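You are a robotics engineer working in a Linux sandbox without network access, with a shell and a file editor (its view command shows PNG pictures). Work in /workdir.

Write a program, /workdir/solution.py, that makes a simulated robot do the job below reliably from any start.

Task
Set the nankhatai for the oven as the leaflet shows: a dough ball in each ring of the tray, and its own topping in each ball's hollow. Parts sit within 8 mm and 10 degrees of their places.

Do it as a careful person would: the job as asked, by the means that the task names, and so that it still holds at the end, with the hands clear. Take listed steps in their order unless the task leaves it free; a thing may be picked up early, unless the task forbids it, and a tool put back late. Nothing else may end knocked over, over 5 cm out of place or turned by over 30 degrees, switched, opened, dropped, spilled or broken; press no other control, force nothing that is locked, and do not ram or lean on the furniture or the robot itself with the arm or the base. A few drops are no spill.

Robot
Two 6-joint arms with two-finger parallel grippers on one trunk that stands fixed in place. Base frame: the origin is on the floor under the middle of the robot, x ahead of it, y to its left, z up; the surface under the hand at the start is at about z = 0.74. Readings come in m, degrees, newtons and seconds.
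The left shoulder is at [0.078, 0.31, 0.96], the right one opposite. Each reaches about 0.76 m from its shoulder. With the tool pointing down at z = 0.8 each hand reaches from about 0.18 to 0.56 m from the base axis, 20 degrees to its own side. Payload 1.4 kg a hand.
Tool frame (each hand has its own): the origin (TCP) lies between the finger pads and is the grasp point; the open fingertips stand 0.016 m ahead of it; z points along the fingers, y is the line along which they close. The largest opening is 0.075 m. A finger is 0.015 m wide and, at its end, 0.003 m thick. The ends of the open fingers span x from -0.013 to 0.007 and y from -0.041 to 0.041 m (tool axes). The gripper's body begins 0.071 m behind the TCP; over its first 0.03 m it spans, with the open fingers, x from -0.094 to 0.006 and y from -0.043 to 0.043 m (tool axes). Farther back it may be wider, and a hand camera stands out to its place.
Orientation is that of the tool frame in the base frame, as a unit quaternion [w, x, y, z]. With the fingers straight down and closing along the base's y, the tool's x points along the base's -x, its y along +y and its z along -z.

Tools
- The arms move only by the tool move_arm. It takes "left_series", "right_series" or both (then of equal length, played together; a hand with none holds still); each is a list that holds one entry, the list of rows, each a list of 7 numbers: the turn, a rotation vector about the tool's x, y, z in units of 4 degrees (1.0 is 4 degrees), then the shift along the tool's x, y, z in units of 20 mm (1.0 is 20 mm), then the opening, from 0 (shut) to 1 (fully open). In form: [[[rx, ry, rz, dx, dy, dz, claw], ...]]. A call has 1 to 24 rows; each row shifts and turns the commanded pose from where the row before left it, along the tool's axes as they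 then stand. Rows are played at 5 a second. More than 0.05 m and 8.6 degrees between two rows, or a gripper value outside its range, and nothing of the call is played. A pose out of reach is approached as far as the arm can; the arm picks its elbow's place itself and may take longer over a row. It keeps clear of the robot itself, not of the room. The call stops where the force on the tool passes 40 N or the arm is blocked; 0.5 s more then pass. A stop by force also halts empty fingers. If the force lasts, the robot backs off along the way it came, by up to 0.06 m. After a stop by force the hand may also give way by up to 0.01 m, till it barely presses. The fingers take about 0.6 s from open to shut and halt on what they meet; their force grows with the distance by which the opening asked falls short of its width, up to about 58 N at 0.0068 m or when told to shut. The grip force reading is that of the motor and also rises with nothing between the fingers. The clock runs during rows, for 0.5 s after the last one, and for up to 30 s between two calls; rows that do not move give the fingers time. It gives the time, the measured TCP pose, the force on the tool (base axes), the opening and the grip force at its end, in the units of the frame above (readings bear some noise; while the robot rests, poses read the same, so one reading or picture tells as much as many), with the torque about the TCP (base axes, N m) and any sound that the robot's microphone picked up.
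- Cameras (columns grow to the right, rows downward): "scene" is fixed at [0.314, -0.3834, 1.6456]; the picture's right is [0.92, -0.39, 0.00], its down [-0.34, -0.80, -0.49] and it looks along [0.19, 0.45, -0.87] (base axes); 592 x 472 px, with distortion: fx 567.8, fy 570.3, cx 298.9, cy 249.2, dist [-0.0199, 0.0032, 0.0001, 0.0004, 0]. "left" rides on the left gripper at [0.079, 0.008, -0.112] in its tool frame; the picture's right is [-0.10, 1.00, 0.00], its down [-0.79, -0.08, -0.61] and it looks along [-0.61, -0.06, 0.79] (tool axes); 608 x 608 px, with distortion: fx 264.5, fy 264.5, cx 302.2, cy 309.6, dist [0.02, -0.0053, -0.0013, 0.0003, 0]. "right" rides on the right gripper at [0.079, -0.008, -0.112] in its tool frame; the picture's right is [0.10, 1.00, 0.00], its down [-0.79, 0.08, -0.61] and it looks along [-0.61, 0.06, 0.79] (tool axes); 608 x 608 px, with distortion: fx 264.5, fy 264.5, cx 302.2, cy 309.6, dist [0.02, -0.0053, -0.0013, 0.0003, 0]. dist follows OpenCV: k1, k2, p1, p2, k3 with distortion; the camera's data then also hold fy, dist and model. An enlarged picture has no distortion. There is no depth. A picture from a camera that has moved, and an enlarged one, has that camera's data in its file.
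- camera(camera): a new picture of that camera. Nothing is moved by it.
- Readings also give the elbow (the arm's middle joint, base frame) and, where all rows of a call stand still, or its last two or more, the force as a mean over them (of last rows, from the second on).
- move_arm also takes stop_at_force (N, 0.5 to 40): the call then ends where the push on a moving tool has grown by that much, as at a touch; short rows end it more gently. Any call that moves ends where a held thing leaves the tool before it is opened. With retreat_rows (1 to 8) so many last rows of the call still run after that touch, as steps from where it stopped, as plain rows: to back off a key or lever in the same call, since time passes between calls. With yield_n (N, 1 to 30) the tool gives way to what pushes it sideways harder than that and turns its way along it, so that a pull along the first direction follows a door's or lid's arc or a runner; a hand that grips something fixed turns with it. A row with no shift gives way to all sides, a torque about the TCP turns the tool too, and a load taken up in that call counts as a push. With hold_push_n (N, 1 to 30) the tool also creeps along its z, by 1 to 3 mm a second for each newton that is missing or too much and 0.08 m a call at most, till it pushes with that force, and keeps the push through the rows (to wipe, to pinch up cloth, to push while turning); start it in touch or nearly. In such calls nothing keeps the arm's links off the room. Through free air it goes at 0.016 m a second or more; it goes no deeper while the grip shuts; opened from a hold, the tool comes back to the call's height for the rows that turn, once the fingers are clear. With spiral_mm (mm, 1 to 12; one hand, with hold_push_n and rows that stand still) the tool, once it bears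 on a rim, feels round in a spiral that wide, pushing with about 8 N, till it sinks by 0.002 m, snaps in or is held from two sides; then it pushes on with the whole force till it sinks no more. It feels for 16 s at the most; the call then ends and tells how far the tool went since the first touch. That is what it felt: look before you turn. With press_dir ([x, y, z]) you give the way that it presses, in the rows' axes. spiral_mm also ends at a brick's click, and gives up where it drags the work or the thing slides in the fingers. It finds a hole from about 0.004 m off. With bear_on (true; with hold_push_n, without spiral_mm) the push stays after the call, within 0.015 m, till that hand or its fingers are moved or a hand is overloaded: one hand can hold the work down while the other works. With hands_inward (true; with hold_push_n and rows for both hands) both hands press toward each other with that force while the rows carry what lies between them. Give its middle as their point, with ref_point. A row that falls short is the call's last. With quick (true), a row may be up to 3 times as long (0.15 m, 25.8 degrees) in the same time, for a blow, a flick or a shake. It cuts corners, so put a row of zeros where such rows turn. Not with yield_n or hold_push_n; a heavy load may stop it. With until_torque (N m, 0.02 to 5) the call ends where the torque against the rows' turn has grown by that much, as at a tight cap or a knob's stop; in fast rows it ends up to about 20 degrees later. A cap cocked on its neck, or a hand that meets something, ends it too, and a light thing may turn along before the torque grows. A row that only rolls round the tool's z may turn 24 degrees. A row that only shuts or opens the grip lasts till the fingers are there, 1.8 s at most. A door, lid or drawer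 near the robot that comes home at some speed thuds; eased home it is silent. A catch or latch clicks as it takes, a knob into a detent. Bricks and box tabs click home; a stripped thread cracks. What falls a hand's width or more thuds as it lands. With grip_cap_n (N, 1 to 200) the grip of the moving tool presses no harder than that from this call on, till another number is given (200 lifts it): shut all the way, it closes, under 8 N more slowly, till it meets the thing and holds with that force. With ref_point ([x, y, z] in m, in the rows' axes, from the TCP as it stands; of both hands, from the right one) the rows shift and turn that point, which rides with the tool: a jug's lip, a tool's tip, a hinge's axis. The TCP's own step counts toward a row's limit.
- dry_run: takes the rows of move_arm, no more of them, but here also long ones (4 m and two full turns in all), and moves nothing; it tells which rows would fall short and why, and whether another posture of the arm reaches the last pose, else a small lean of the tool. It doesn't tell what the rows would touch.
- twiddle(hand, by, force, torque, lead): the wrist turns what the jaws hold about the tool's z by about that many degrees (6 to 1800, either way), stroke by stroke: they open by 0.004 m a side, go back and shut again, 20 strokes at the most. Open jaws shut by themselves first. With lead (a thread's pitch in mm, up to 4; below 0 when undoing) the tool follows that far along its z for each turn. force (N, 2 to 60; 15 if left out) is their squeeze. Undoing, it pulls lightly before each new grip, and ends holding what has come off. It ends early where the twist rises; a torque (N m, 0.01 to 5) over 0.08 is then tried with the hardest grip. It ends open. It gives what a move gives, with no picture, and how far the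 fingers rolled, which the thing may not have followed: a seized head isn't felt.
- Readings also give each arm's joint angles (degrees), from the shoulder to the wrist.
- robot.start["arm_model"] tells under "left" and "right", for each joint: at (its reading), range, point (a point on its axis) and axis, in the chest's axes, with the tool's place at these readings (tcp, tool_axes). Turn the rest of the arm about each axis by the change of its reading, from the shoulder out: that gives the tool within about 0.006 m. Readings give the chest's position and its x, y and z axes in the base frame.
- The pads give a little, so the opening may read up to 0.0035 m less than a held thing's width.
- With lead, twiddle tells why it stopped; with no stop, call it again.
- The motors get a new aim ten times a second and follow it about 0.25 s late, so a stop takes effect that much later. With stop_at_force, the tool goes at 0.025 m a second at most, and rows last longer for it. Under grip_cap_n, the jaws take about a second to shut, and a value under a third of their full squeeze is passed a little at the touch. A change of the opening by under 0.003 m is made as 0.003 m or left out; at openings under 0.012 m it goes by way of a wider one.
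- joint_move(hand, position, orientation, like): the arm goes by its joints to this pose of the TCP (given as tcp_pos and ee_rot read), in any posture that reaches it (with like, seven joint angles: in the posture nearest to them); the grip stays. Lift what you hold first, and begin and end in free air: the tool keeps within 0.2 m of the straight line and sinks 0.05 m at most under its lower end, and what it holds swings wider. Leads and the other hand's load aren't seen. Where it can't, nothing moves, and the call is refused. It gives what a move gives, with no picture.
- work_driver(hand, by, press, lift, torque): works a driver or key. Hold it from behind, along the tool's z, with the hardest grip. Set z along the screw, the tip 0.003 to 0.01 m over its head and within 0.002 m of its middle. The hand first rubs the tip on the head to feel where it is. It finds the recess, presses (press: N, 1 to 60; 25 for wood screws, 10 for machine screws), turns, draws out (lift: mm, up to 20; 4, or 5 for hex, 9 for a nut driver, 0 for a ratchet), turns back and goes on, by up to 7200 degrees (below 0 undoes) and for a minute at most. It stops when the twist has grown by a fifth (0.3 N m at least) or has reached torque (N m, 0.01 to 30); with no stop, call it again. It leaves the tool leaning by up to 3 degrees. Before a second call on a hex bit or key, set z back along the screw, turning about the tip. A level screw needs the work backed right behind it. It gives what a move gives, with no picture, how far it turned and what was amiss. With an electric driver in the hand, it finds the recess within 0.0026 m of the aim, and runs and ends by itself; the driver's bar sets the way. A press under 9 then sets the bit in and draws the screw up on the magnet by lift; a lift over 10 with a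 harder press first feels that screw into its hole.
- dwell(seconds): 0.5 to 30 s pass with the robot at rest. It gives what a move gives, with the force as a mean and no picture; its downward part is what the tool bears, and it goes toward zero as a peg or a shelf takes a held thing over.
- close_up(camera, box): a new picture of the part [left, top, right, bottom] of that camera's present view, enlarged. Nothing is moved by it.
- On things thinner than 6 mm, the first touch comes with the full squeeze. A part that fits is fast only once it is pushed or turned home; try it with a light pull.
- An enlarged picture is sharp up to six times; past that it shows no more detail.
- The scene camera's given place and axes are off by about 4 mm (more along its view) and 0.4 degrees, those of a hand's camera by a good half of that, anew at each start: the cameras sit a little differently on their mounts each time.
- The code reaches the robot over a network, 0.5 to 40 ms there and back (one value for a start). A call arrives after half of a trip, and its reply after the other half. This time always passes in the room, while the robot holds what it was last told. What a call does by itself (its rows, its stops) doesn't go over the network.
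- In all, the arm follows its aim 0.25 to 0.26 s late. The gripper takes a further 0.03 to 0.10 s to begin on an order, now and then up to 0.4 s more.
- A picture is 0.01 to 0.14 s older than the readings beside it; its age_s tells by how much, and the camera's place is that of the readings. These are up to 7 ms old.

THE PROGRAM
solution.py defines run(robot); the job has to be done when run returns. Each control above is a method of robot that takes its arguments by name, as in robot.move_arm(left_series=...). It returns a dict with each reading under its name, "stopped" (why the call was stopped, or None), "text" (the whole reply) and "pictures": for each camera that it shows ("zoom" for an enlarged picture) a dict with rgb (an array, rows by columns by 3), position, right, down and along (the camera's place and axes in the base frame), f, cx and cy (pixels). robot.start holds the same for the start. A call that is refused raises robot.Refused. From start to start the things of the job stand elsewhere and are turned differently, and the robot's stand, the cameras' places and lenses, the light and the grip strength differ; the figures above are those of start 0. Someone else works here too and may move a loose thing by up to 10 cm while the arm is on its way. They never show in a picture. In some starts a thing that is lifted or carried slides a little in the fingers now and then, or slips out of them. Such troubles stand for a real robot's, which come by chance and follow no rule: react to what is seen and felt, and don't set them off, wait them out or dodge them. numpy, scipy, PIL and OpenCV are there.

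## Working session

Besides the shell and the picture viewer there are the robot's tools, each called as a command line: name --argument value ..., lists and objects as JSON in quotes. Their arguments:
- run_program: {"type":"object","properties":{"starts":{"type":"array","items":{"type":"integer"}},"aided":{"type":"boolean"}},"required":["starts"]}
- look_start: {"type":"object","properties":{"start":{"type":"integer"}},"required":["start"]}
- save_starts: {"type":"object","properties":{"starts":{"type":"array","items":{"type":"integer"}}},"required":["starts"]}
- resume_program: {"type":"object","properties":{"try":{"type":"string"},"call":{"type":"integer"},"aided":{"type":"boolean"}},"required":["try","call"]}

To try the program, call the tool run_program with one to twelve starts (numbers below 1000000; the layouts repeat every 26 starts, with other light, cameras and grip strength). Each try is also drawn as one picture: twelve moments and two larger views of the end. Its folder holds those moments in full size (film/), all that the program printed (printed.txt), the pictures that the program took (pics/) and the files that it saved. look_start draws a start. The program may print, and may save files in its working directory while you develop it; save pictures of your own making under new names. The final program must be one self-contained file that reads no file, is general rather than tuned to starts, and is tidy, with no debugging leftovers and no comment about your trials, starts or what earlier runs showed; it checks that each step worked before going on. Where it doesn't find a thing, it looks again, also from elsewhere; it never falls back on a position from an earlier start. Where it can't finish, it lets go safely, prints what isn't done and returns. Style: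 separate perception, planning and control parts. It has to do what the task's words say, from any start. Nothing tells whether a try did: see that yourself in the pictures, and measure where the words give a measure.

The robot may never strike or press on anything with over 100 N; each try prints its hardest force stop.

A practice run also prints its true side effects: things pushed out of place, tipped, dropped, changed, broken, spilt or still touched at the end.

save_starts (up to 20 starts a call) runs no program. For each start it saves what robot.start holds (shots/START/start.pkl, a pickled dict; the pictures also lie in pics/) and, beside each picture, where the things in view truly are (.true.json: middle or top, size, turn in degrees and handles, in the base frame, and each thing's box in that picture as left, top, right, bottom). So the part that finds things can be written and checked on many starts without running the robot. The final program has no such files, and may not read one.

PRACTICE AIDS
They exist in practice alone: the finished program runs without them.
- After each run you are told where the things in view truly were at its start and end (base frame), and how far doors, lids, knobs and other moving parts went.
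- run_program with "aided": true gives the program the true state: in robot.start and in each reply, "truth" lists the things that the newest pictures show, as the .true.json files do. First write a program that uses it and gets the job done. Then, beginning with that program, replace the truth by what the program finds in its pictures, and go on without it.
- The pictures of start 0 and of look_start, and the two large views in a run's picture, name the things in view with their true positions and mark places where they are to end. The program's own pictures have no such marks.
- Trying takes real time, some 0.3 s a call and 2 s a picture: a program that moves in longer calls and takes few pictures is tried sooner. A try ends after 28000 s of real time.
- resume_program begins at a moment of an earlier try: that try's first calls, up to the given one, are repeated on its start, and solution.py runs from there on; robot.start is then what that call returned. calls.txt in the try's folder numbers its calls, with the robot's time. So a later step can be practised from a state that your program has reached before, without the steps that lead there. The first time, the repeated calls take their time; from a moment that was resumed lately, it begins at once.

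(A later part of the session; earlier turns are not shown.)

```bash
cd /workdir && cat src/a_base.py src/b_shapes.py src/c_model.py src/d_percept.py
```

```text
"""Sets nankhatai for the oven: a dough ball in each ring of the tray, then a topping in each hollow.

Parts, in order: geometry and known shapes, arm model, perception, planning, control, the job.
Lengths are in metres and angles in radians; poses are 4 x 4 matrices in the base frame.
"""
from collections import Counter
from contextlib import suppress
from dataclasses import dataclass, replace
from functools import cache

import cv2
import numpy as np
from scipy.linalg import block_diag
from scipy.optimize import least_squares
from scipy.spatial import cKDTree
from scipy.spatial.transform import Rotation

MM = 0.001
DEG = np.pi / 180
UP = np.array([0.0, 0.0, 1.0])


# ======================================================================================
# Geometry
# ======================================================================================

def turn(axis, angle):
    """Rotation matrices about one coordinate axis."""
    i, j = [(1, 2), (2, 0), (0, 1)][axis]
    matrix = np.zeros(np.shape(angle) + (3, 3))
    matrix[..., axis, axis] = 1
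    matrix[..., i, i] = matrix[..., j, j] = np.cos(angle)
    matrix[..., j, i] = np.sin(angle)
    matrix[..., i, j] = -np.sin(angle)
    return matrix


def spin(vector):
    """Rotation matrices of rotation vectors."""
    vector = np.array(vector, float)
    return Rotation.from_rotvec(vector.reshape(-1, 3)).as_matrix().reshape(vector.shape + (3,))


def rotation_between(start, end):
    """Rotation vectors (base axes) that turn the poses `start` into the poses `end`."""
    relative = end[..., :3, :3] @ np.swapaxes(start[..., :3, :3], -1, -2)
    return Rotation.from_matrix(relative.reshape(-1, 3, 3)).as_rotvec().reshape(relative.shape[:-1])


def frame(rotation=np.eye(3), position=(0.0, 0.0, 0.0)):
    pose = np.zeros(np.broadcast_shapes(np.shape(rotation)[:-2], np.shape(position)[:-1]) + (4, 4))
    pose[..., :3, :3], pose[..., :3, 3], pose[..., 3, 3] = rotation, position, 1
    return pose


def inverse(pose):
    back = np.swapaxes(pose[..., :3, :3], -1, -2)
    return frame(back, -(back @ pose[..., :3, 3:])[..., 0])


def apply(pose, points):
    """Points of a pose's frame in the outer frame: many points for each pose, or one point."""
    points = np.asarray(points, float)
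    if points.ndim == 1:
        return pose[..., :3, :3] @ points + pose[..., :3, 3]
    offset = pose[:3, 3] if pose.ndim == 2 else pose[..., None, :3, 3]
    return points @ np.swapaxes(pose[..., :3, :3], -1, -2) + offset


def shifted(pose, offset):
    return frame(pose[..., :3, :3], pose[..., :3, 3] + offset)


def nudged(pose, change):
    """The pose shifted by change[:3] and turned about its own origin by change[3:], in base axes."""
    return frame(spin(change[3:]) @ pose[:3, :3], pose[:3, 3] + change[:3])


def difference(start, end):
    """The six numbers by which `nudged` takes `start` to `end`."""
    return np.concatenate([end[..., :3, 3] - start[..., :3, 3], rotation_between(start, end)], -1)


def length(vectors):
    return np.linalg.norm(vectors, axis=-1)


def unit(vectors):
    return vectors / np.maximum(length(vectors), 1e-12)[..., None]


def heading(angle):
    return np.stack([np.cos(angle), np.sin(angle), np.zeros_like(angle)], -1)


def bearing(vector):
    return np.arctan2(vector[..., 1], vector[..., 0])


def wrap(angle, period=2 * np.pi):
    return (angle + period / 2) % period - period / 2


def tilt(pose):
    return np.arccos(np.clip(pose[..., 2, 2], -1, 1))


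def at_height(eye, point, z):
    """Where the ray from an eye through a point is at this height."""
    return eye + (point - eye) * (z - eye[2]) / (point[2] - eye[2])


def combinations(*values):
    """Every combination of the given values, as one flat array for each argument."""
    return [grid.ravel() for grid in np.meshgrid(*values, indexing="ij")]


def hand_rotation(yaw, pitch, roll=0.0):
    """Fingers down, leaning toward the heading `yaw` by `pitch`; `roll` slopes the closing line."""
    return turn(2, yaw) @ turn(0, roll) @ turn(1, -np.asarray(pitch)) @ np.diag([-1.0, 1.0, -1.0])



# ======================================================================================
# Known shapes, and what the leaflet asks for
# ======================================================================================

TABLE_Z, LINER_Z, BOARD_Z, RIM_Z, CLUTTER_Z = 0.740, 0.744, 0.748, 0.753, 0.785
TRAY_SIZE, LINER_SIZE = np.array([0.29, 0.24]), np.array([0.2644, 0.2152])
RING_RADIUS = 0.0249
# Ring centres in the tray's frame, far row first; x runs along the rows, to the right.
RINGS = np.array([[0.08505 * column, 0.06805 * row, 0.0] for row in (1, 0, -1) for column in (-1, 0, 1)])
# The leaflet's steps: what goes into which row. Nuts lie along the row, narrow end to the right.
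ROWS = {"cardamom": 0, "rose": 1, "cocoa": 2, "almond": 0, "cherry": 1, "pistachio": 2}
MOST_SHIFT, MOST_TURN = 8 * MM, 10 * DEG


@dataclass(eq=False)
class Shape:
    """A part as a stack of level rings round its middle, right way up; x points to a nut's narrow end."""

    rings: np.ndarray           # ring, corner, coordinate
    is_round: bool
    grip_axes: list             # lines along which it can be pinched: direction, angle it may be off by, risk
    squeeze: float              # by how much the fingers fall short of its width to hold it without a dent
    softness: float = 1e-4      # by what share a grip may change its width

    def __post_init__(self):
        self.corners = self.rings.reshape(-1, 3)
        self.radius = length(self.corners).max()
        self.height = np.ptp(self.corners[:, 2])
        levels, areas = self.rings.mean(1), self.rings[..., :2].var(1).sum(1)
        self.centre_of_mass = np.average(levels, 0, areas * np.convolve(np.diff(levels[:, 2]), [1, 1]))
        closed = np.concatenate([self.rings[:1] * [0, 0, 1], self.rings, self.rings[-1:] * [0, 0, 1]])
        closed = np.concatenate([closed, closed[:, :1]], 1)
        self.skin = cv2.resize(closed, (20 * int(self.radius / MM), 24 * len(closed))).reshape(-1, 3)
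        self.dots = np.vstack([self.corners, self.skin[::len(self.skin) // 200 | 1]])


def turned_rings(profile, corners):
    spokes = heading(np.linspace(0, 2 * np.pi, corners, endpoint=False))
    return MM * np.array([radius * spokes + z * UP for radius, z in profile])


def nut_rings(size, taper):
    x, y, _ = heading(np.linspace(0, 2 * np.pi, 20, endpoint=False)).T
    y = y * (1 - taper * x)
    levels = [(0.54, -1), (0.868, -0.69), (1, -0.19), (0.932, 0.4), (0.652, 0.836), (0.24, 1)]
    return MM * np.array(size) / 2 * [np.column_stack([s * x, s * y / y.max(), z + 0 * x]) for s, z in levels]


def nut_axes(lengthwise_risk):
    return [(axis, 8 * DEG, risk) for axis, risk in zip(np.eye(3), (lengthwise_risk, 0.0, 0.0))]


ALL_ROUND = [(axis, 4 * DEG, 0.0) for axis in heading(np.linspace(0, np.pi, 24, endpoint=False))]
ROUND_THE_WAIST = [(axis, 4 * DEG, 0.15) for axis in turn(0, DEG * np.array([22, 45, 68, 112, 135, 158])) @ UP]
BALL = Shape(turned_rings([(17, -8.5), (19.7, -6.7), (20.7, -2.65), (20.3, 2.35), (18.5, 6.4), (15.9, 8.5),
                           (12.5, 5.5)], 48), True, ALL_ROUND, 3.3 * MM, 0.035)
HOLLOW_FLOOR = 5.5 * MM * UP
CHERRY = Shape(turned_rings([(6.9, -7), (9, -3.95), (9, 1.05), (6.35, 5.55), (2.25, 7)], 24),
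               True, ALL_ROUND + 4 * [(UP, 4 * DEG, 0.0)], 0.9 * MM)
# The cherry's two sharp edges: radius, height, and how steeply the faces on either side of it look up.
CHERRY_CREASES = [(6.9 * MM, -7 * MM, -90 * DEG, -35 * DEG), (6.35 * MM, 5.55 * MM, 30 * DEG, 71 * DEG)]
ALMOND = Shape(nut_rings((23.4, 13.85, 8.9), 0.28), False, nut_axes(0.15), 1.5 * MM)
PISTACHIO = Shape(nut_rings((20.2, 11.45, 10.0), 0.105), False, 4 * nut_axes(0.6) + ROUND_THE_WAIST, 1.3 * MM)
SHAPES = {"cardamom": BALL, "rose": BALL, "cocoa": BALL, "almond": ALMOND, "cherry": CHERRY, "pistachio": PISTACHIO}

# Each material's colours, as a stretch of (log red/green, log green/blue) counted from the liner's.
TINTS = {"liner": [(-0.01, -0.02), (0.03, 0.04)], "wood": [(0.04, -0.02), (0.15, 0.18)],
         "grey": [(-0.14, -0.27), (-0.04, -0.11)], "blue": [(-0.47, -0.55), (-0.32, -0.47)],
         "cardamom": [(-0.10, 0.05), (0.03, 0.30)], "rose": [(0.17, -0.30), (0.36, -0.29)],
         "cocoa": [(0.13, -0.11), (0.30, 0.12)], "almond": [(0.29, 0.12), (0.39, 0.40)],
         "cherry": [(0.60, -0.20), (1.60, -0.33)], "pistachio": [(-0.17, 0.36), (-0.27, 0.75)]}
BROWNS = {"almond", "cocoa"}    # their colours overlap, so size tells them apart


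def same_colour(name):
    return BROWNS if name in BROWNS else {name}


# ======================================================================================
# Arm model
# ======================================================================================

# The ranges of the joints; the first is cut short where the arm would swing into the other one at rest.
JOINT_LIMITS = DEG * np.array([[-148, -88, 16, -88, 2, -118], [59, 118, 150, 88, 178, 118]])
SHOULDER_OFFSET, UPPER_ARM, FOREARM, FOREARM_OFFSET, WRIST_LINK = 0.02, 0.264, 0.245, 0.06, 0.0741
WRIST_TO_TOOL = np.array([0.044, 0.0, 0.1663])
LEAST_ELBOW = 33 * DEG      # with a straighter elbow the hand is no longer where it is read
GEAR_PLAY = 0.16 * DEG
OPEN = 0.075
FINGERTIP = np.array([0.0, 0.0, 0.016])
NO_LOAD = np.zeros((0, 3))      # a load is given by points of it in the tool's frame
CAMERA_MOUNTS = {"left": frame(spin([-0.4963, -0.5472, 1.6009]), [0.0798, 0.0078, -0.1131]),
                 "right": frame(spin([-0.5336, -0.4834, 1.4151]), [0.0793, -0.0076, -0.1114])}

# What the readings may be wrong by, as (expected, spread): joint zeros, sag per N m, gear play,
# slack that gravity takes up, the camera's mount and the arm's foot.
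ARM_ERRORS = {
    "zero": (np.zeros(6), DEG * np.array([1.5, 2, 2, 3, 2, 3])),
    "sag": (DEG * np.array([0, 0.04, 0.02, 0.24, 0.22, 0]), DEG * np.array([0, 0.03, 0.05, 0.15, 0.2, 0])),
    "play": (DEG * np.array([-0.15, -0.05, 0, -0.01, -0.04, -0.03]), DEG * np.full(6, 0.04)),
    "slack": (DEG * np.array([0, 0, 0, 0.11, 0.11, 0]), DEG * np.array([0, 0, 0, 0.05, 0.05, 0])),
    "mount": (np.zeros(6), np.r_[[4 * MM] * 3, [0.3 * DEG] * 3]),
    "foot": (np.zeros(6), np.r_[[15 * MM] * 3, [1.5 * DEG] * 3]),
}


class ArmModel:
    """Kinematics of one arm, with the errors of its readings as far as they have been measured."""

    def __init__(self, side):
        self.side = side
        self.sign = -1 if side == "left" else 1
        self.foot = np.array([0.06, -0.3 * self.sign, 0.96])
        self.nominal_mount = CAMERA_MOUNTS[side]
        self.sightings = []
        self._set_errors(np.zeros(6 * len(ARM_ERRORS)))

    def forward(self, joints):
        """The tool's pose of an arm without errors."""
        swing, upper = self.sign * joints[..., 0], joints[..., 1]
        fore = upper + joints[..., 2]
        wrist = fore + joints[..., 3]
        out = (SHOULDER_OFFSET + UPPER_ARM * np.sin(upper) + FOREARM * np.sin(fore)
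               - FOREARM_OFFSET * np.cos(fore) + WRIST_LINK * np.sin(wrist))
        up = (UPPER_ARM * np.cos(upper) + FOREARM * np.cos(fore) + FOREARM_OFFSET * np.sin(fore)
              + WRIST_LINK * np.cos(wrist))
        rotation = (turn(2, swing) @ turn(1, wrist) @ turn(0, self.sign * (joints[..., 4] - np.pi / 2))
                    @ turn(2, self.sign * joints[..., 5]))
        centre = self.foot + np.stack([out * np.cos(swing), out * np.sin(swing), up], -1)
        return frame(rotation, centre + rotation @ WRIST_TO_TOOL)

    def backward(self, pose, least_elbow=0.0):
        """Joints of an arm without errors; for a pose that is too far, those that come nearest."""
        centre = apply(pose, -WRIST_TO_TOOL) - self.foot
        swing = bearing(centre)
        local = turn(2, -swing) @ pose[..., :3, :3]
        wrist = np.arctan2(local[..., 0, 2], local[..., 2, 2]) % (2 * np.pi)
        out = length(centre[..., :2]) - SHOULDER_OFFSET - WRIST_LINK * np.sin(wrist)
        up = centre[..., 2] - WRIST_LINK * np.cos(wrist)
        link, crook = np.hypot(FOREARM, FOREARM_OFFSET), np.arctan2(FOREARM_OFFSET, FOREARM)
        bend = np.arccos(np.clip((out ** 2 + up ** 2 - UPPER_ARM ** 2 - link ** 2) / (2 * UPPER_ARM * link), -1, 1))
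        bend = np.maximum(bend, least_elbow - crook)
        upper = np.arctan2(out, up) - np.arctan2(link * np.sin(bend), UPPER_ARM + link * np.cos(bend))
        return np.stack([self.sign * swing, upper, bend + crook, wrist - upper - bend - crook,
                         np.pi / 2 - self.sign * np.arcsin(np.clip(local[..., 1, 2], -1, 1)),
                         self.sign * np.arctan2(local[..., 1, 0], local[..., 1, 1])], -1)

    def tool_pose(self, joints, play):
        """Where the fingers really are when these joints are read."""
        return self._base @ self.forward(joints + self._joint_errors(joints, play))

    def camera_pose(self, joints, play):
        return self.tool_pose(joints, play) @ self.mount

    def joints_for(self, pose, play=0.0):
        """The joint readings at which the fingers really have this pose."""
        real = self.backward(inverse(self._base) @ pose, 22 * DEG)
        joints = real - self._joint_errors(real, play)
        return real - self._joint_errors(joints, play)

    def reach_margin(self, pose):
        """By what angle the arm stays inside its ranges at this pose; negative if it cannot get there."""
        real, read = self.backward(pose), self.joints_for(pose)
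        ranges = np.minimum(np.minimum(real, read) - JOINT_LIMITS[0], JOINT_LIMITS[1] - np.maximum(real, read))
        return np.minimum(ranges.min(-1) - 3 * DEG,
                          np.minimum(real[..., 2] - LEAST_ELBOW, read[..., 2] - LEAST_ELBOW + 7 * DEG))

    def learn(self, joints, play, camera, covariance):
        """Refits the errors to one more sighting: a camera pose that was measured at these joints."""
        covariance = covariance + np.diag(np.r_[[0.25 * MM] * 3, [0.04 * DEG] * 3] ** 2)
        self.sightings.append((joints, play, camera, np.linalg.inv(np.linalg.cholesky(covariance))))
        joints, play, cameras, weights = map(np.array, zip(*self.sightings))

        def misfit(errors):
            self._set_errors(errors)
            off = (weights @ difference(self.camera_pose(joints, play), cameras)[..., None])[..., 0]
            size = np.maximum((off ** 2).sum(1, keepdims=True) / 30, 1e-9)
            return np.r_[(off * np.sqrt(np.log1p(size) / size if len(off) > 6 else 1)).ravel(), errors]

        self._set_errors(least_squares(misfit, self._errors, max_nfev=30).x)

    def _set_errors(self, errors):
        self._errors = errors
        self._error = {name: expected + spread * values
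                       for (name, (expected, spread)), values in zip(ARM_ERRORS.items(), errors.reshape(-1, 6))}
        at_foot = frame(position=self.foot)
        self._base = nudged(at_foot, self._error["foot"]) @ inverse(at_foot)
        self.mount = nudged(self.nominal_mount, self._error["mount"])

    def _joint_errors(self, joints, play):
        upper, fore, wrist = np.moveaxis(np.cumsum(joints[..., 1:4], -1), -1, 0)
        torque = np.zeros_like(joints)
        torque[..., 4] = -0.65 * np.cos(joints[..., 4]) * np.cos(wrist)
        torque[..., 3] = (1.06 + 0.65 * np.sin(joints[..., 4])) * np.sin(wrist)
        torque[..., 2] = torque[..., 3] + 20.1 * (FOREARM * np.sin(fore) - FOREARM_OFFSET * np.cos(fore))
        torque[..., 1] = torque[..., 2] + 31.9 * UPPER_ARM * np.sin(upper)
        error = self._error
        return error["zero"] + error["sag"] * torque + error["play"] * play + error["slack"] * np.tanh(torque / 0.06)


# ======================================================================================
# Perception
# ======================================================================================

class Picture:
    """A picture together with its camera's pose."""

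    def __init__(self, data, pose=None, cast=None):
        self.rgb = np.asarray(data["rgb"], np.float32)
        self.cast = cast        # the liner's tint as this camera sees it
        self.focal = np.array([data["f"], data.get("fy", data["f"])])
        self.centre = np.array([data["cx"], data["cy"]])
        self.distortion = np.array(data.get("dist", np.zeros(5)), float)
        if pose is None:
            axes = np.array([data["right"], data["down"], data["along"]], float).T
            pose = frame(Rotation.from_matrix(axes).as_matrix(), data["position"])
        self.pose = pose

    def project(self, points):
        """Pixels (column, row) of points."""
        local = apply(inverse(self.pose), points)
        x, y = np.moveaxis(local[..., :2] / np.maximum(local[..., 2:], 1e-3), -1, 0)
        k1, k2, p1, p2, k3 = self.distortion
        r2 = np.minimum(x * x + y * y, 4)
        gain = 1 + r2 * (k1 + r2 * (k2 + r2 * k3))
        return self.centre + self.focal * np.stack([x * gain + 2 * p1 * x * y + p2 * (r2 + 2 * x * x),
                                                    y * gain + 2 * p2 * x * y + p1 * (r2 + 2 * y * y)], -1)

    def sample(self, points):
        """Colours at a two-dimensional array of points; black outside the picture."""
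        return cv2.remap(self.rgb, self.project(points).astype(np.float32), None, cv2.INTER_LINEAR)

    @property
    def eye(self):
        return self.pose[:3, 3]


class Grid:
    """Square cells over a part of the table; rows run along x and columns along y."""

    def __init__(self, low, high, cell=MM):
        self.low, self.cell = np.array(low, float), cell
        self.shape = tuple(np.ceil((np.array(high) - self.low) / cell).astype(int))

    def points(self, z):
        cells = np.stack(np.indices(self.shape), -1)
        return np.dstack([self.place(cells), np.full(self.shape, z)])

    def place(self, cells):
        return self.low + self.cell * np.asarray(cells)

    def cells(self, points):
        cells = np.rint((points[..., :2] - self.low) / self.cell).astype(int)
        return np.clip(cells[..., 0], 0, self.shape[0] - 1), np.clip(cells[..., 1], 0, self.shape[1] - 1)


def disc(radius):
    """A round kernel; the radius is in pixels."""
    steps = np.arange(-int(radius), int(radius) + 1)
    return (np.hypot(steps[:, None], steps) <= radius + 0.01).astype(np.uint8)


def band_mean(image, inner, outer):
    """The mean of an image over the ring between two radii (pixels) round every pixel."""
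    steps = np.arange(-int(outer), int(outer) + 1)
    radius = np.hypot(steps[:, None], steps)
    kernel = ((radius >= inner) & (radius <= outer)).astype(np.float32)
    return cv2.filter2D(image.astype(np.float32), -1, kernel / kernel.sum(), borderType=cv2.BORDER_CONSTANT)


def tray_pose(x, y, yaw):
    """The tray's frame on the liner. It looks alike after a half turn: its x is taken to the right."""
    return frame(turn(2, wrap(yaw + 100 * DEG, np.pi) - 100 * DEG), [x, y, LINER_Z])


def search_tray(picture, expected=None):
    """The rough pose of the tray by its printed rings, and how many of them show."""
    grid = Grid((0.28, -0.3), (0.76, 0.58))
    view = picture.sample(grid.points(LINER_Z))
    paper = cv2.morphologyEx(view, cv2.MORPH_CLOSE, disc(4))
    ink = np.clip(5 * (1 - view[..., 0] / (paper[..., 0] + 1)) - 0.5, 0, 1) * (paper[..., 0] > 1.15 * paper[..., 2])
    radius = RING_RADIUS / grid.cell
    rings = 3 * band_mean(ink, radius - 3, radius + 3) - 3 * band_mean(ink, radius + 5, radius + 10)
    rings = np.clip(cv2.GaussianBlur(cv2.dilate(rings, disc(5)), (0, 0), 3), 0, 0.6)[::2, ::2] / 0.6
    padded = np.pad(rings, 60)
    places = grid.points(LINER_Z)[::2, ::2]
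    doubt = 0 if expected is None else (length(places - expected[:3, 3]) / 0.06) ** 2
    best = (-np.inf, 0, None)
    for yaw in DEG * np.arange(-180, 0, 2):
        steps = 60 + np.rint(RINGS @ turn(2, yaw).T / (2 * grid.cell)).astype(int)
        count = sum(padded[i:i + rings.shape[0], j:j + rings.shape[1]] for i, j, _ in steps)
        score = count - doubt
        if expected is not None:
            score = score - (wrap(yaw - bearing(expected[:3, 0]), np.pi) / (15 * DEG)) ** 2
        cell = np.unravel_index(score.argmax(), score.shape)
        if score[cell] > best[0]:
            best = (score[cell], count[cell], tray_pose(*places[cell][:2], yaw))
    return best[2], best[1]


def trace_rings(picture, tray, reach):
    """Points on the printed rings, searched for within `reach` of where the tray's pose puts them.

    Gives their rays in the camera's frame, their rings' numbers and the pixels to a metre there.
    """
    offsets = np.linspace(-reach, reach, 41)
    spokes = heading(np.linspace(0, 2 * np.pi, 48, endpoint=False))
    lines = RINGS[:, None, None] + spokes[None, :, None] * (RING_RADIUS + offsets)[:, None]
    lines = apply(tray, lines.reshape(-1, len(offsets), 3))
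    colours = picture.sample(lines)
    light = colours[..., 0] + colours[..., 1]
    inside, outside, darkest = light[:, :4].mean(1), light[:, -4:].mean(1), light.min(1)
    paper = np.minimum(inside, outside)
    ink = np.maximum((0.75 * paper + 0.25 * darkest)[:, None] - light, 0) + 1e-9
    middle = ink @ offsets / ink.sum(1)
    spread = np.sqrt((ink * (offsets - middle[:, None]) ** 2).sum(1) / ink.sum(1))
    scale = length(picture.project(lines[:, -1]) - picture.project(lines[:, 0])) / (2 * reach)
    good = ((darkest < 0.8 * paper) & (abs(inside - outside) < 0.15 * paper) & (paper > 100)
            & (spread < np.hypot(0.9 * MM, 0.6 / np.maximum(scale, 1))) & (scale > 300)
            & (colours[:, 0, 0] > 1.15 * colours[:, 0, 2]))
    points = lines[:, 0] + (lines[:, -1] - lines[:, 0]) * ((middle + reach) / (2 * reach))[:, None]
    return apply(inverse(picture.pose), points[good]), np.nonzero(good)[0] // len(spokes), scale[good]


def fit_rings(picture, tray, camera_doubt):
    """The camera's pose that makes the picture show the rings on `tray`, with its covariance, or None.

    `camera_doubt` gives six spreads by which the picture's own pose may be off.
    """
    given, change = picture.pose, np.zeros(6)
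    centres = apply(tray, RINGS)
    for reach in MM * np.array([8, 8, 4, 3, 3]):
        picture.pose = nudged(given, change * camera_doubt)
        rays, numbers, scale = trace_rings(picture, tray, reach)
        picture.pose = given

        def misfit(trial):
            camera = nudged(given, trial * camera_doubt)
            way = rays @ camera[:3, :3].T
            points = camera[:3, 3] + way * ((LINER_Z - camera[2, 3]) / way[:, 2:])
            return np.r_[(length(points - centres[numbers]) - RING_RADIUS) * scale / 0.4, trial]

        fit = least_squares(misfit, change, loss="soft_l1")
        if len(rays) >= 25:     # balls in the rings leave few points with bare liner far to both sides
            change = fit.x
    if len(rays) < 40 or np.median(abs(fit.fun)) > 0.8 or (np.bincount(numbers) >= 6).sum() < 3:
        return None
    return nudged(given, change * camera_doubt), np.linalg.inv(fit.jac.T @ fit.jac) * np.outer(camera_doubt, camera_doubt)


def sight_camera(picture, tray):
    """The pose of a camera that may be some degrees off, measured on the rings of the tray."""
    seen, count = search_tray(picture, tray)
    if count < 2.5:
        return None
    if seen[:3, 0] @ tray[:3, 0] < 0:
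        seen = seen @ frame(turn(2, np.pi))
    picture.pose = tray @ inverse(seen) @ picture.pose
    return fit_rings(picture, tray, np.r_[[40 * MM] * 3, [8 * DEG] * 3])


def measure_tray(picture, guess):
    """The tray's pose as a well-placed camera sees it near a guess, or None."""
    fit = fit_rings(picture, guess, np.r_[[10 * MM] * 2, 3 * MM, [0.3 * DEG] * 2, 3 * DEG])
    if fit is None:
        return None
    seen = picture.pose @ inverse(fit[0]) @ guess
    return frame(turn(2, bearing(seen[:3, 0])), at_height(picture.eye, seen[:3, 3], LINER_Z))


def find_tray(picture, expected=None, rings=5.0):
    """The tray's pose if at least so many of its rings show in the picture of a well-placed camera, or None."""
    guess, count = search_tray(picture, expected)
    return measure_tray(picture, guess) if count >= rings else None


def is_same_tray(tray, other):
    return (length(tray[:3, 3] - other[:3, 3]) < 4 * MM
            and abs(wrap(bearing(tray[:3, 0]) - bearing(other[:3, 0]), np.pi)) < 2 * DEG)
```

```bash
cd /workdir && cat src/d_percept2.py src/d_percept3.py
```

```text
# ---- Colours ------------------------------------------------------------------------

def tint(colours):
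    return -np.diff(np.log(colours + 4), axis=-1)


def tint_distances(colours, cast):
    """How far colours are from each material's."""
    u, v = np.moveaxis(tint(colours) - cast.astype(np.float32), -1, 0)
    distances = {}
    for name, ((u0, v0), (u1, v1)) in TINTS.items():
        du, dv = u1 - u0, v1 - v0
        share = np.clip(((u - u0) * du + (v - v0) * dv) / (du * du + dv * dv), 0, 1)
        distances[name] = np.hypot(u - u0 - share * du, v - v0 - share * dv)
    return distances


def likeness(distances, name):
    """From 0 to 1: over a half where a colour is nearer to this material's than to any other."""
    own, rival = distances[name], np.min([distances[other] for other in TINTS if other not in same_colour(name)], 0)
    return np.clip(0.5 + (rival - own) / (rival + own + 0.02), 0, 1)


# ---- The exact pose of a part -------------------------------------------------------

SPOKES = heading(np.linspace(0, 2 * np.pi, 90, endpoint=False))[:, :2]
FINE_SPOKES = heading(np.linspace(0, 2 * np.pi, 240, endpoint=False))[:, :2]
PATCH_CELL = 0.1 * MM
MOST_MISFIT = 1.5        # of an outline that is a part's own, in units of its noise
FLAT_CREDIT, UPRIGHT_CREDIT = 6, 2      # of fits in which a part lies as most parts at rest do
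STRAINS = np.array([np.diag([1.0, 0, 0]), np.diag([0, 1.0, 0]), [[0, 0.5, 0], [0.5, 0, 0], [0, 0, 0]]])


@dataclass
class Outline:
    """A part's outline in a plane through it that faces the camera."""

    plane: np.ndarray
    distance: float
    points: np.ndarray
    normals: np.ndarray
    patch: np.ndarray       # the picture in that plane

    @property
    def eye(self):
        return apply(self.plane, [0, 0, -self.distance])

    def offset(self, point):
        """How far a point is from the ray through the outline's middle."""
        return length(apply(inverse(self.plane), point)[:2])


def facing(eye, point):
    along = unit(point - eye)
    right = unit(np.cross(along, [0.001, 0, 1]))
    return frame(np.column_stack([right, np.cross(along, right), along]), point)


def best_loop(score, stiffness):
    """The smooth closed path with the best sum over an array of spokes by radii."""
    radii = np.arange(score.shape[1])
    cost = stiffness * (radii[:, None] - radii) ** 2
    total, sources = np.zeros(len(radii)), []
    for spoke in range(-15, len(score) + 15):
        options = total[:, None] - cost
        sources.append(options.argmax(0))
        total = options[sources[-1], radii] + score[spoke % len(score)]
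    path = [total.argmax()]
    for source in sources[:0:-1]:
        path.append(source[path[-1]])
    return np.array(path[::-1][15:-15])


def trace_outline(picture, kind, guess):
    """The outline of a part of this kind that shows near a guessed place, or None."""
    size = SHAPES[kind].radius
    cells = int((size + 5 * MM) / PATCH_CELL)
    square = PATCH_CELL * np.dstack([*np.meshgrid(*2 * [np.arange(-cells, cells + 1)]), np.zeros(2 * [2 * cells + 1])])
    plane, coarse = facing(picture.eye, guess), 1.3 * square[::5, ::5]
    colours = cv2.blur(picture.sample(apply(plane, coarse)), (2, 2))
    alike, middle = coarse[likeness(tint_distances(colours, picture.cast), kind) > 0.5], np.zeros(3)
    for _ in range(8):
        near = alike[length(alike - middle) < size + MM]
        if len(near) < 60:
            return None
        middle = near.mean(0)
    plane = facing(picture.eye, apply(plane, middle))
    patch = picture.sample(apply(plane, square))

    radii = np.arange(0.2 * size, size + 4 * MM, 0.08 * MM)
    polar = (SPOKES[:, None] * radii[:, None] / PATCH_CELL + cells).astype(np.float32)
    colours = cv2.remap(cv2.GaussianBlur(patch, (0, 0), 1.2), polar, None, cv2.INTER_LINEAR)
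    alike = np.cumsum(np.pad(likeness(tint_distances(colours, picture.cast), kind), ((0, 0), (15, 15)), "edge"), 1)
    ending = (2 * alike[:, 15:-15] - alike[:, :-30] - alike[:, 30:]) / 15
    colours = cv2.GaussianBlur(np.sqrt(cv2.remap(patch, polar, None, cv2.INTER_LINEAR) + 4), (0, 1), 1.2)
    edge = length(np.gradient(colours, axis=1))
    path = best_loop(ending + 0.8 * edge / (edge + 0.1), 0.12 * (0.08 * MM / (radii * 2 * np.pi / len(SPOKES))) ** 2)
    points = SPOKES * radii[path][:, None]
    normals = unit(np.roll(points, -3, 0) - np.roll(points, 3, 0))[:, ::-1] * [1, -1]
    clear = ending[np.arange(len(path)), path] > 0.3
    if clear.mean() < 0.45:
        return None
    return Outline(plane, length(plane[:3, 3] - picture.eye), points[clear], normals[clear], patch)


def trial_rotations(shape):
    """Rotations spread over all the ways in which a part can lie."""
    if not shape.is_round:
        yaw, pitch, roll = combinations(*(DEG * np.arange(*steps) for steps in ((0, 360, 15), (-60, 61, 20), (0, 360, 30))))
        return turn(2, yaw) @ turn(1, pitch) @ turn(0, roll)
    count = 1700 if shape is CHERRY else 200
    return turn(2, 2.39996 * np.arange(count)) @ turn(1, np.arccos(np.linspace(1, -1, count)))


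def match_roughly(shape, outline, rotations):
    """How badly the part's outline matches under each rotation, and where its middle then shows."""
    points, normals = outline.points[::3], outline.normals[::3]
    reach = ((normals @ outline.plane[:3, :2].T @ rotations).astype(np.float32) @ shape.corners.T.astype(np.float32))
    gaps = (points * normals).sum(1) - reach.max(-1)
    middles = gaps @ np.linalg.pinv(normals).T
    return np.log1p(((gaps - middles @ normals.T) / (0.4 * MM)) ** 2).mean(1), middles


def match_cherry(outline, rotations):
    """How well a cherry's rim and sharp edges show under each rotation, and where its middle then shows.

    Reflections hide its colour near the rim, so the traced outline only tells where to search.
    """
    middles = match_roughly(CHERRY, outline, rotations)[1]
    down, right = np.gradient(cv2.GaussianBlur(np.sqrt(outline.patch + 4), (0, 0), 1.3), axis=(0, 1))
    edges = np.array([length(np.cos(angle) * right + np.sin(angle) * down) for angle in np.arange(8) * np.pi / 8])
    grain, side = np.median(edges), len(down)
    edges = np.array([cv2.dilate(np.maximum(edge - cv2.GaussianBlur(edge, (0, 0), 3), 0), disc(1)) for edge in edges])
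    edges = (edges / (edges + 1.5 * grain + 0.005)).ravel()
    shifts = np.column_stack(combinations(*2 * [np.arange(-8, 9, 2)]))

    def strength(points, normals, weights):
        flat = (points[..., :2] + middles[:, None]) * outline.distance / (outline.distance + points[..., 2:])
        column, row = np.moveaxis(np.clip(np.rint(flat / PATCH_CELL).astype(int) + side // 2, 8, side - 9), -1, 0)
        cells = (np.rint(bearing(normals) * 8 / np.pi).astype(int) % 8 * side + row) * side + column
        return np.einsum("rp,rps->rs", weights, edges[cells[..., None] + shifts @ [1, side]] - 0.27) / len(spokes)

    spokes = heading(np.linspace(0, 2 * np.pi, 24, endpoint=False))
    local = frame(outline.plane[:3, :3].T @ rotations)
    corners = apply(local, CHERRY.corners)
    rim = np.take_along_axis(corners, (corners @ spokes.T).argmax(1)[..., None], 1)
    score = strength(rim, spokes, np.ones(rim.shape[:2])) - 0.001 * (shifts ** 2).sum(1)
    for radius, height, *slopes in CHERRY_CREASES:
        away = np.max([apply(local, np.cos(slope) * spokes + np.sin(slope) * UP)[..., 2] for slope in slopes], 0)
        normals = np.cross(apply(local, np.cross(UP, spokes)), UP)
        score += 1.5 * strength(apply(local, radius * spokes + height * UP), normals, np.clip(-4 * away - 0.3, 0, 1))
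    return score.max(1), middles + PATCH_CELL * shifts[score.argmax(1)]


def pose_doubt(shifts, turns, axes=np.eye(3)):
    """What a pose may be off by, one error to a column: spreads along and about some axes."""
    return np.kron(np.eye(2), axes) * np.r_[np.broadcast_to(shifts, 3), np.broadcast_to(turns, 3)]


def refine_pose(shape, outlines, pose, prior, doubt):
    """Fits a pose to outlines and a doubtful prior. Gives it, its cost and its misfit."""
    count, noise = len(outlines), 0.12 * MM
    # Fitted along with it: each outline's shift (the last one is trusted), each one's swelling, the part's strains.
    spreads = np.r_[[0.7 * MM] * (2 * count - 2), [0.03 * MM] * 2, [0.06 * MM] * count, [shape.softness] * len(STRAINS)]
    stiffness, slack = block_diag(np.linalg.inv(doubt @ doubt.T), np.diag(spreads ** -2)), 0 * spreads
    damping = stiffness + np.diag(np.r_[[0] * 3, [20] * 3, slack])
    strained = shape.corners @ STRAINS
    for _ in range(12):
        slopes, gaps = [], []
        corners = shape.corners + np.tensordot(slack[3 * count:], strained, 1)
        for number, outline in enumerate(outlines):
            shift = slice(2 * number, 2 * number + 2)
            local = apply(inverse(outline.plane) @ pose, corners)
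            flat = local[:, :2] * outline.distance / (outline.distance + local[:, 2:]) + slack[shift]
            reach = FINE_SPOKES @ flat.T
            beyond = outline.points @ FINE_SPOKES.T - reach.max(1)
            side = beyond.argmax(1)
            normals, corner = FINE_SPOKES[side], reach.argmax(1)[side]
            points = apply(outline.plane, np.column_stack([outline.points, local[corner, 2]]))
            pushes = np.column_stack([normals, -(normals * outline.points).sum(1) / outline.distance])
            pushes = pushes @ outline.plane[:3, :3].T
            own = np.zeros((len(side), len(slack)))
            own[:, shift], own[:, 2 * count + number] = normals, 1
            own[:, 3 * count:] = (strained[:, corner] * (pushes @ pose[:3, :3])).sum(-1).T
            slopes.append(np.hstack([pushes, np.cross(points - pose[:3, 3], pushes), own]))
            gaps.append(beyond.max(1) - slack[2 * count + number])
        slopes, gaps = np.vstack(slopes), np.concatenate(gaps)
        weights, state = 0.5 / (noise ** 2 + gaps ** 2), np.r_[difference(prior, pose), slack]
        change = np.linalg.solve((slopes.T * weights) @ slopes + damping, slopes.T @ (weights * gaps) - stiffness @ state)
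        pose, slack = nudged(pose, change[:6]), slack + change[6:]
    cost = 0.5 * np.log1p((gaps / noise) ** 2).sum() + state @ stiffness @ state
    return pose, cost, np.percentile(abs(gaps), 60) / noise


def lies_differently(shape, poses, pose):
    """The angle by which poses of a part are turned from one pose; a round part's own turn does not count."""
    if shape.is_round:
        return np.arccos(np.clip(poses[..., :3, 2] @ pose[:3, 2], -1, 1))
    return length(rotation_between(pose, poses))


@dataclass
class Fit:
    pose: np.ndarray
    matches: bool       # the outlines are those of such a part
    lead: float         # by how much it beats the best fit that lies another way


def triangulate(outlines, middles, guess, doubt):
    """The point near a doubtful guess that shows at these middles of the outlines; the last one is trusted most."""
    stiffness = np.linalg.inv(doubt @ doubt.T)[:3, :3]
    pull = stiffness @ guess[:3, 3]
    for outline, middle in zip(outlines, middles):
        point = apply(outline.plane, np.r_[middle, 0])
        along = unit(point - outline.eye)
        across = (np.eye(3) - np.outer(along, along)) / (0.1 * MM if outline is outlines[-1] else 0.7 * MM) ** 2
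        stiffness, pull = stiffness + across, pull + across @ point
    return np.linalg.solve(stiffness, pull)


def fit_cherry(outlines, rotations, guess, doubt):
    scores, middles = map(np.array, zip(*(match_cherry(outline, rotations) for outline in outlines)))
    total = scores.sum(0)
    best = total.argmax()
    pose = frame(rotations[best], triangulate(outlines, middles[:, best], guess, doubt))
    others = total[lies_differently(CHERRY, rotations, pose) > 25 * DEG]
    return Fit(pose, scores[:, best].mean() > 0.15, 60 * (total[best] - others.max(initial=-np.inf)))


def fit_part(shape, outlines, guess):
    """The pose that explains a part's outlines best; it is near the guess, but may lie any way."""
    rotations, doubt = np.concatenate([trial_rotations(shape), guess[None, :3, :3]]), pose_doubt(8 * MM, 10.0)
    if shape is CHERRY:
        return fit_cherry(outlines, rotations, guess, doubt)
    costs, middles = map(np.array, zip(*(match_roughly(shape, outline, rotations) for outline in outlines)))
    order = np.argsort(costs.sum(0))[:200]
    centre, starts = triangulate(outlines, middles[:, order[0]], guess, doubt), []
    for start in frame(rotations[order], centre):
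        if len(starts) < 4 and (not starts or lies_differently(shape, np.array(starts), start).min() > 35 * DEG):
            starts.append(start)
    if not shape.is_round:
        rolls = turn(0, DEG * np.arange(0, 360, 30)) @ turn(2, [[0], [np.pi]])
        starts += list(starts[0] @ frame(rolls).reshape(-1, 4, 4))
    fits = [refine_pose(shape, outlines, start, start, doubt) for start in starts + [frame(guess[:3, :3], centre)]]
    best = min(fits, key=lambda fit: fit[1])[0]
    for yaw, roll in zip(*combinations([0] if shape.is_round else [0, np.pi], [0, np.pi])):
        flat = frame(turn(2, bearing(best[:3, 0]) + yaw) @ turn(0, roll), best[:3, 3])
        pose, cost, misfit = refine_pose(shape, outlines, flat, flat, pose_doubt(8 * MM, [0.3 * DEG, 0.3 * DEG, 10.0]))
        fits.append((pose, cost - FLAT_CREDIT, misfit))
    fits = [(pose, cost - UPRIGHT_CREDIT * pose[2, 2], misfit) for pose, cost, misfit in fits]
    pose, cost, misfit = min(fits, key=lambda fit: fit[1])
    others = [fit[1] for fit in fits if lies_differently(shape, fit[0], pose) > 25 * DEG]
    return Fit(pose, misfit < MOST_MISFIT, min(others, default=np.inf) - cost)


def refit_part(shape, outline, expected, doubt):
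    """The pose of a part that should lie as expected, by one outline; None if that does not match."""
    if shape is CHERRY:
        fit = fit_cherry([outline], expected[None, :3, :3], expected, doubt)
        return fit.pose if fit.matches else None
    loosest = doubt[:, 3 + length(doubt[:, 3:].T).argmax()]
    fits = [refine_pose(shape, [outline], nudged(expected, step * loosest), expected, doubt) for step in (-1, 0, 1)]
    pose, _, misfit = min(fits, key=lambda fit: fit[1])
    return pose if misfit < MOST_MISFIT else None


# ---- What lies where on the table ---------------------------------------------------

TABLE = Grid((0.1, -0.55), (0.8, 0.85))
MATERIALS = list(TINTS)
LEAST_X, MOST_X = 0.18, 0.69    # of the hand and of any part: between the robot's trunk and the leaflet


def in_sight(mount, points, opening=OPEN, load=NO_LOAD):
    """Whether the hand's camera sees these points of the tool's frame, past the gripper and its load."""
    local = apply(inverse(mount), points)
    inside = (abs(local[..., :2]) < 1.08 * local[..., 2:]).all(-1)
    way = points - mount[:3, 3]
    for x, end in ((0.009, 0.02), (-0.005, 0.02), (-0.02, 0.008), (-0.038, -0.02), (-0.055, -0.05)):
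        share = (x - mount[0, 3]) / np.minimum(way[..., 0], -1e-6)
        y, z = abs(mount[1, 3] + share * way[..., 1]), mount[2, 3] + share * way[..., 2]
        finger = (z < end) & (y > opening / 2 - 3 * MM) & (y < opening / 2 + 14 * MM)
        inside &= ~((share < 1) & (finger | ((z < -0.062) & (y < 0.065))))
    if len(load):
        middle = load.mean(0)
        inside &= length(np.cross(unit(way), middle - mount[:3, 3])) > length(load - middle).max() + 6 * MM
    return inside


class TableView:
    """What material a hand's camera sees at the places of the table that it sees well."""

    def __init__(self, picture, mount, opening, load=NO_LOAD):
        self.picture, self.eye = picture, picture.eye
        colours = cv2.GaussianBlur(picture.rgb, (0, 0), 0.7)
        self.labels = np.argmin(list(tint_distances(colours, picture.cast).values()), 0).astype(np.uint8)
        self.light = colours.sum(-1)
        self._tool, self._hand = picture.pose @ inverse(mount), (mount, opening, load)
        reach = min(1.45 * (self.eye[2] - TABLE_Z), 0.36)
        (top, bottom), (left, right) = TABLE.cells(self.eye + reach * np.array([[-1], [1]]))
        self.window = np.s_[top:bottom, left:right]
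        self.grid = Grid(TABLE.place((top, left)), TABLE.place((bottom - 0.5, right - 0.5)))

    def shows(self, points):
        way, (mount, opening, load) = self.eye - points, self._hand
        return (in_sight(mount, apply(inverse(self._tool), points), opening, load)
                & (unit(way)[..., 2] > 0.57) & (length(way) < 0.45))

    def sample(self, points):
        """The materials and the brightness toward a two-dimensional array of points; dark outside the picture."""
        pixels = self.picture.project(points).astype(np.float32)
        return [cv2.remap(image, pixels, None, cv2.INTER_NEAREST) for image in (self.labels, self.light)]

    def level(self, z):
        """The materials (-1 where none is seen well) and the brightness of the window's cells at one height."""
        points = self.grid.points(z)
        labels, light = self.sample(points)
        return np.where(self.shows(points) & (light > 0), labels.astype(int), -1), light

    def lacks(self, kind, pose):
        """Whether the place of a part is in plain view and does not have its colour."""
        points = apply(pose, SHAPES[kind].dots * 0.8)
        return self.shows(points).all() and is_material(self.sample(points[None])[0], kind).mean() < 0.15


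def is_material(labels, *names):
    return np.isin(labels, [MATERIALS.index(alike) for name in names for alike in same_colour(name)])


def morph(mask, operation, radius):
    """Opens, closes, widens or narrows a mask of the table's cells by a radius."""
    def widen(cells):
        return cv2.distanceTransform((~cells).astype(np.uint8), cv2.DIST_L2, 5) <= radius / TABLE.cell

    def narrow(cells):
        return ~widen(~cells)

    for step in {"widen": [widen], "narrow": [narrow], "open": [narrow, widen], "close": [widen, narrow]}[operation]:
        mask = step(mask)
    return mask


def inside_plate(pose, size, points):
    """How far points lie inside the outline of a level plate with rounded corners."""
    local = abs(apply(inverse(pose), points)[..., :2]) - np.asarray(size) / 2 + 10 * MM
    return 10 * MM - length(np.maximum(local, 0)) - np.minimum(local.max(-1), 0)


def cloth_likeness(view, tray):
    """For the cells of a view, how much red there is at some distance round them, as on a checked cloth."""
    points = view.grid.points(RIM_Z)
    labels, light = view.sample(points)
    red = is_material(labels, "cherry") & (inside_plate(tray, TRAY_SIZE, points) < 0)
    return band_mean(red, 17, 45) / np.maximum(band_mean(light > 0, 17, 45), 0.2)


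def spot_parts(view, tray):
    """Candidates for parts in one view, as (score, kind, a point on the ray to it)."""
    labels, _ = view.level(RIM_Z)
    points, seen = view.grid.points(RIM_Z), labels >= 0
    on_liner = view.eye + (points - view.eye) * (LINER_Z - view.eye[2]) / (RIM_Z - view.eye[2])
    border = abs(inside_plate(tray, LINER_SIZE, on_liner) - 3 * MM) < 7 * MM
    checks = cloth_likeness(view, tray)
    found = []
    for kind, shape in SHAPES.items():
        alike = is_material(labels, kind)
        if kind == "cherry":    # glare on its flat side looks pink
            alike |= is_material(labels, "rose") & morph(morph(alike, "open", MM), "close", 8 * MM)
        if kind == "almond":    # the liner's border has its colour
            alike &= ~border | morph(alike, "open", 5 * MM)
        hole, inner, outer = (10, 17, 28) if shape is BALL else (0, 6.5, 15) if shape is CHERRY else (0, 4.5, 17)
        score = band_mean(alike, hole, inner) - 1.5 * band_mean(alike, outer, outer + 5)
        score = cv2.GaussianBlur(score - 2.5 * checks * (shape in (ALMOND, CHERRY)), (0, 0), min(inner / 2, 4))
        peaks = (score > 0.5) & (score == cv2.dilate(score, np.ones(2 * [int(2 * inner) + 9], np.uint8)))
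        for cell in np.argwhere(peaks & morph(seen, "narrow", shape.radius) & (points[..., 0] > LEAST_X) & (points[..., 0] < MOST_X)):
            near = alike & (length(points - points[tuple(cell)]) < shape.radius + 3 * MM)
            if near.any():
                found.append((float(score[tuple(cell)]), kind, points[near].mean(0)))
    return found


def map_table(views, tray):
    """The boards, as (pose, size), and a mask of the cells that something else stands on."""
    votes = {name: np.zeros(TABLE.shape, np.float32) for name in ("seen", "white", "blue", "pale", "red")}
    for view in views:
        (low, low_light), (high, high_light) = view.level(TABLE_Z), view.level(BOARD_Z)
        bright = np.minimum(2 * low_light, high_light) > 0.75 * np.median(low_light[is_material(low, "wood", "liner")])
        weight = ((low >= 0) & (high >= 0)) / length(view.grid.points(TABLE_Z) - view.eye) ** 4
        for name, mask in (("seen", True), ("white", is_material(low, "grey") & is_material(high, "grey") & bright),
                           ("blue", is_material(low, "blue") & is_material(high, "blue")),
                           ("pale", is_material(low, "grey")), ("red", is_material(low, "rose", "cherry", "cocoa"))):
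            votes[name][view.window] += weight * mask
    points = TABLE.points(TABLE_Z)
    free = inside_plate(tray, TRAY_SIZE, points) < -2 * MM
    boards = []
    for colour in ("white", "blue"):
        mask = morph((votes[colour] > 0.5 * votes["seen"]) & free, "open", 2 * MM)
        solid = np.zeros(TABLE.shape, np.uint8)
        cv2.drawContours(solid, cv2.findContours(mask.astype(np.uint8), cv2.RETR_EXTERNAL, cv2.CHAIN_APPROX_NONE)[0], -1, 1, -1)
        count, labels, stats, _ = cv2.connectedComponentsWithStats(morph(solid > 0, "open", 25 * MM).astype(np.uint8))
        near = [n for n in range(1, count) if points[labels == n][:, 0].mean() < tray[0, 3] + 0.1]
        if near:
            cells = np.argwhere(labels == max(near, key=lambda n: stats[n, cv2.CC_STAT_AREA]))
            centre, size, angle = cv2.minAreaRect(cells.astype(np.float32))
            boards.append((frame(turn(2, angle * DEG), [*TABLE.place(centre), BOARD_Z]), TABLE.cell * np.array(size) + MM))
            free &= inside_plate(*boards[-1], points) < -3 * MM
    other = morph((votes["pale"] + votes["red"] > 0.6 * votes["seen"]) & free, "close", 2 * MM)
    heaps, clutter = morph(other, "open", 8 * MM), morph(other, "open", 26 * MM)
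    for _ in range(6):
        clutter = morph(clutter, "widen", 5 * MM) & heaps
    return boards, morph(clutter, "widen", 4 * MM) & free
```

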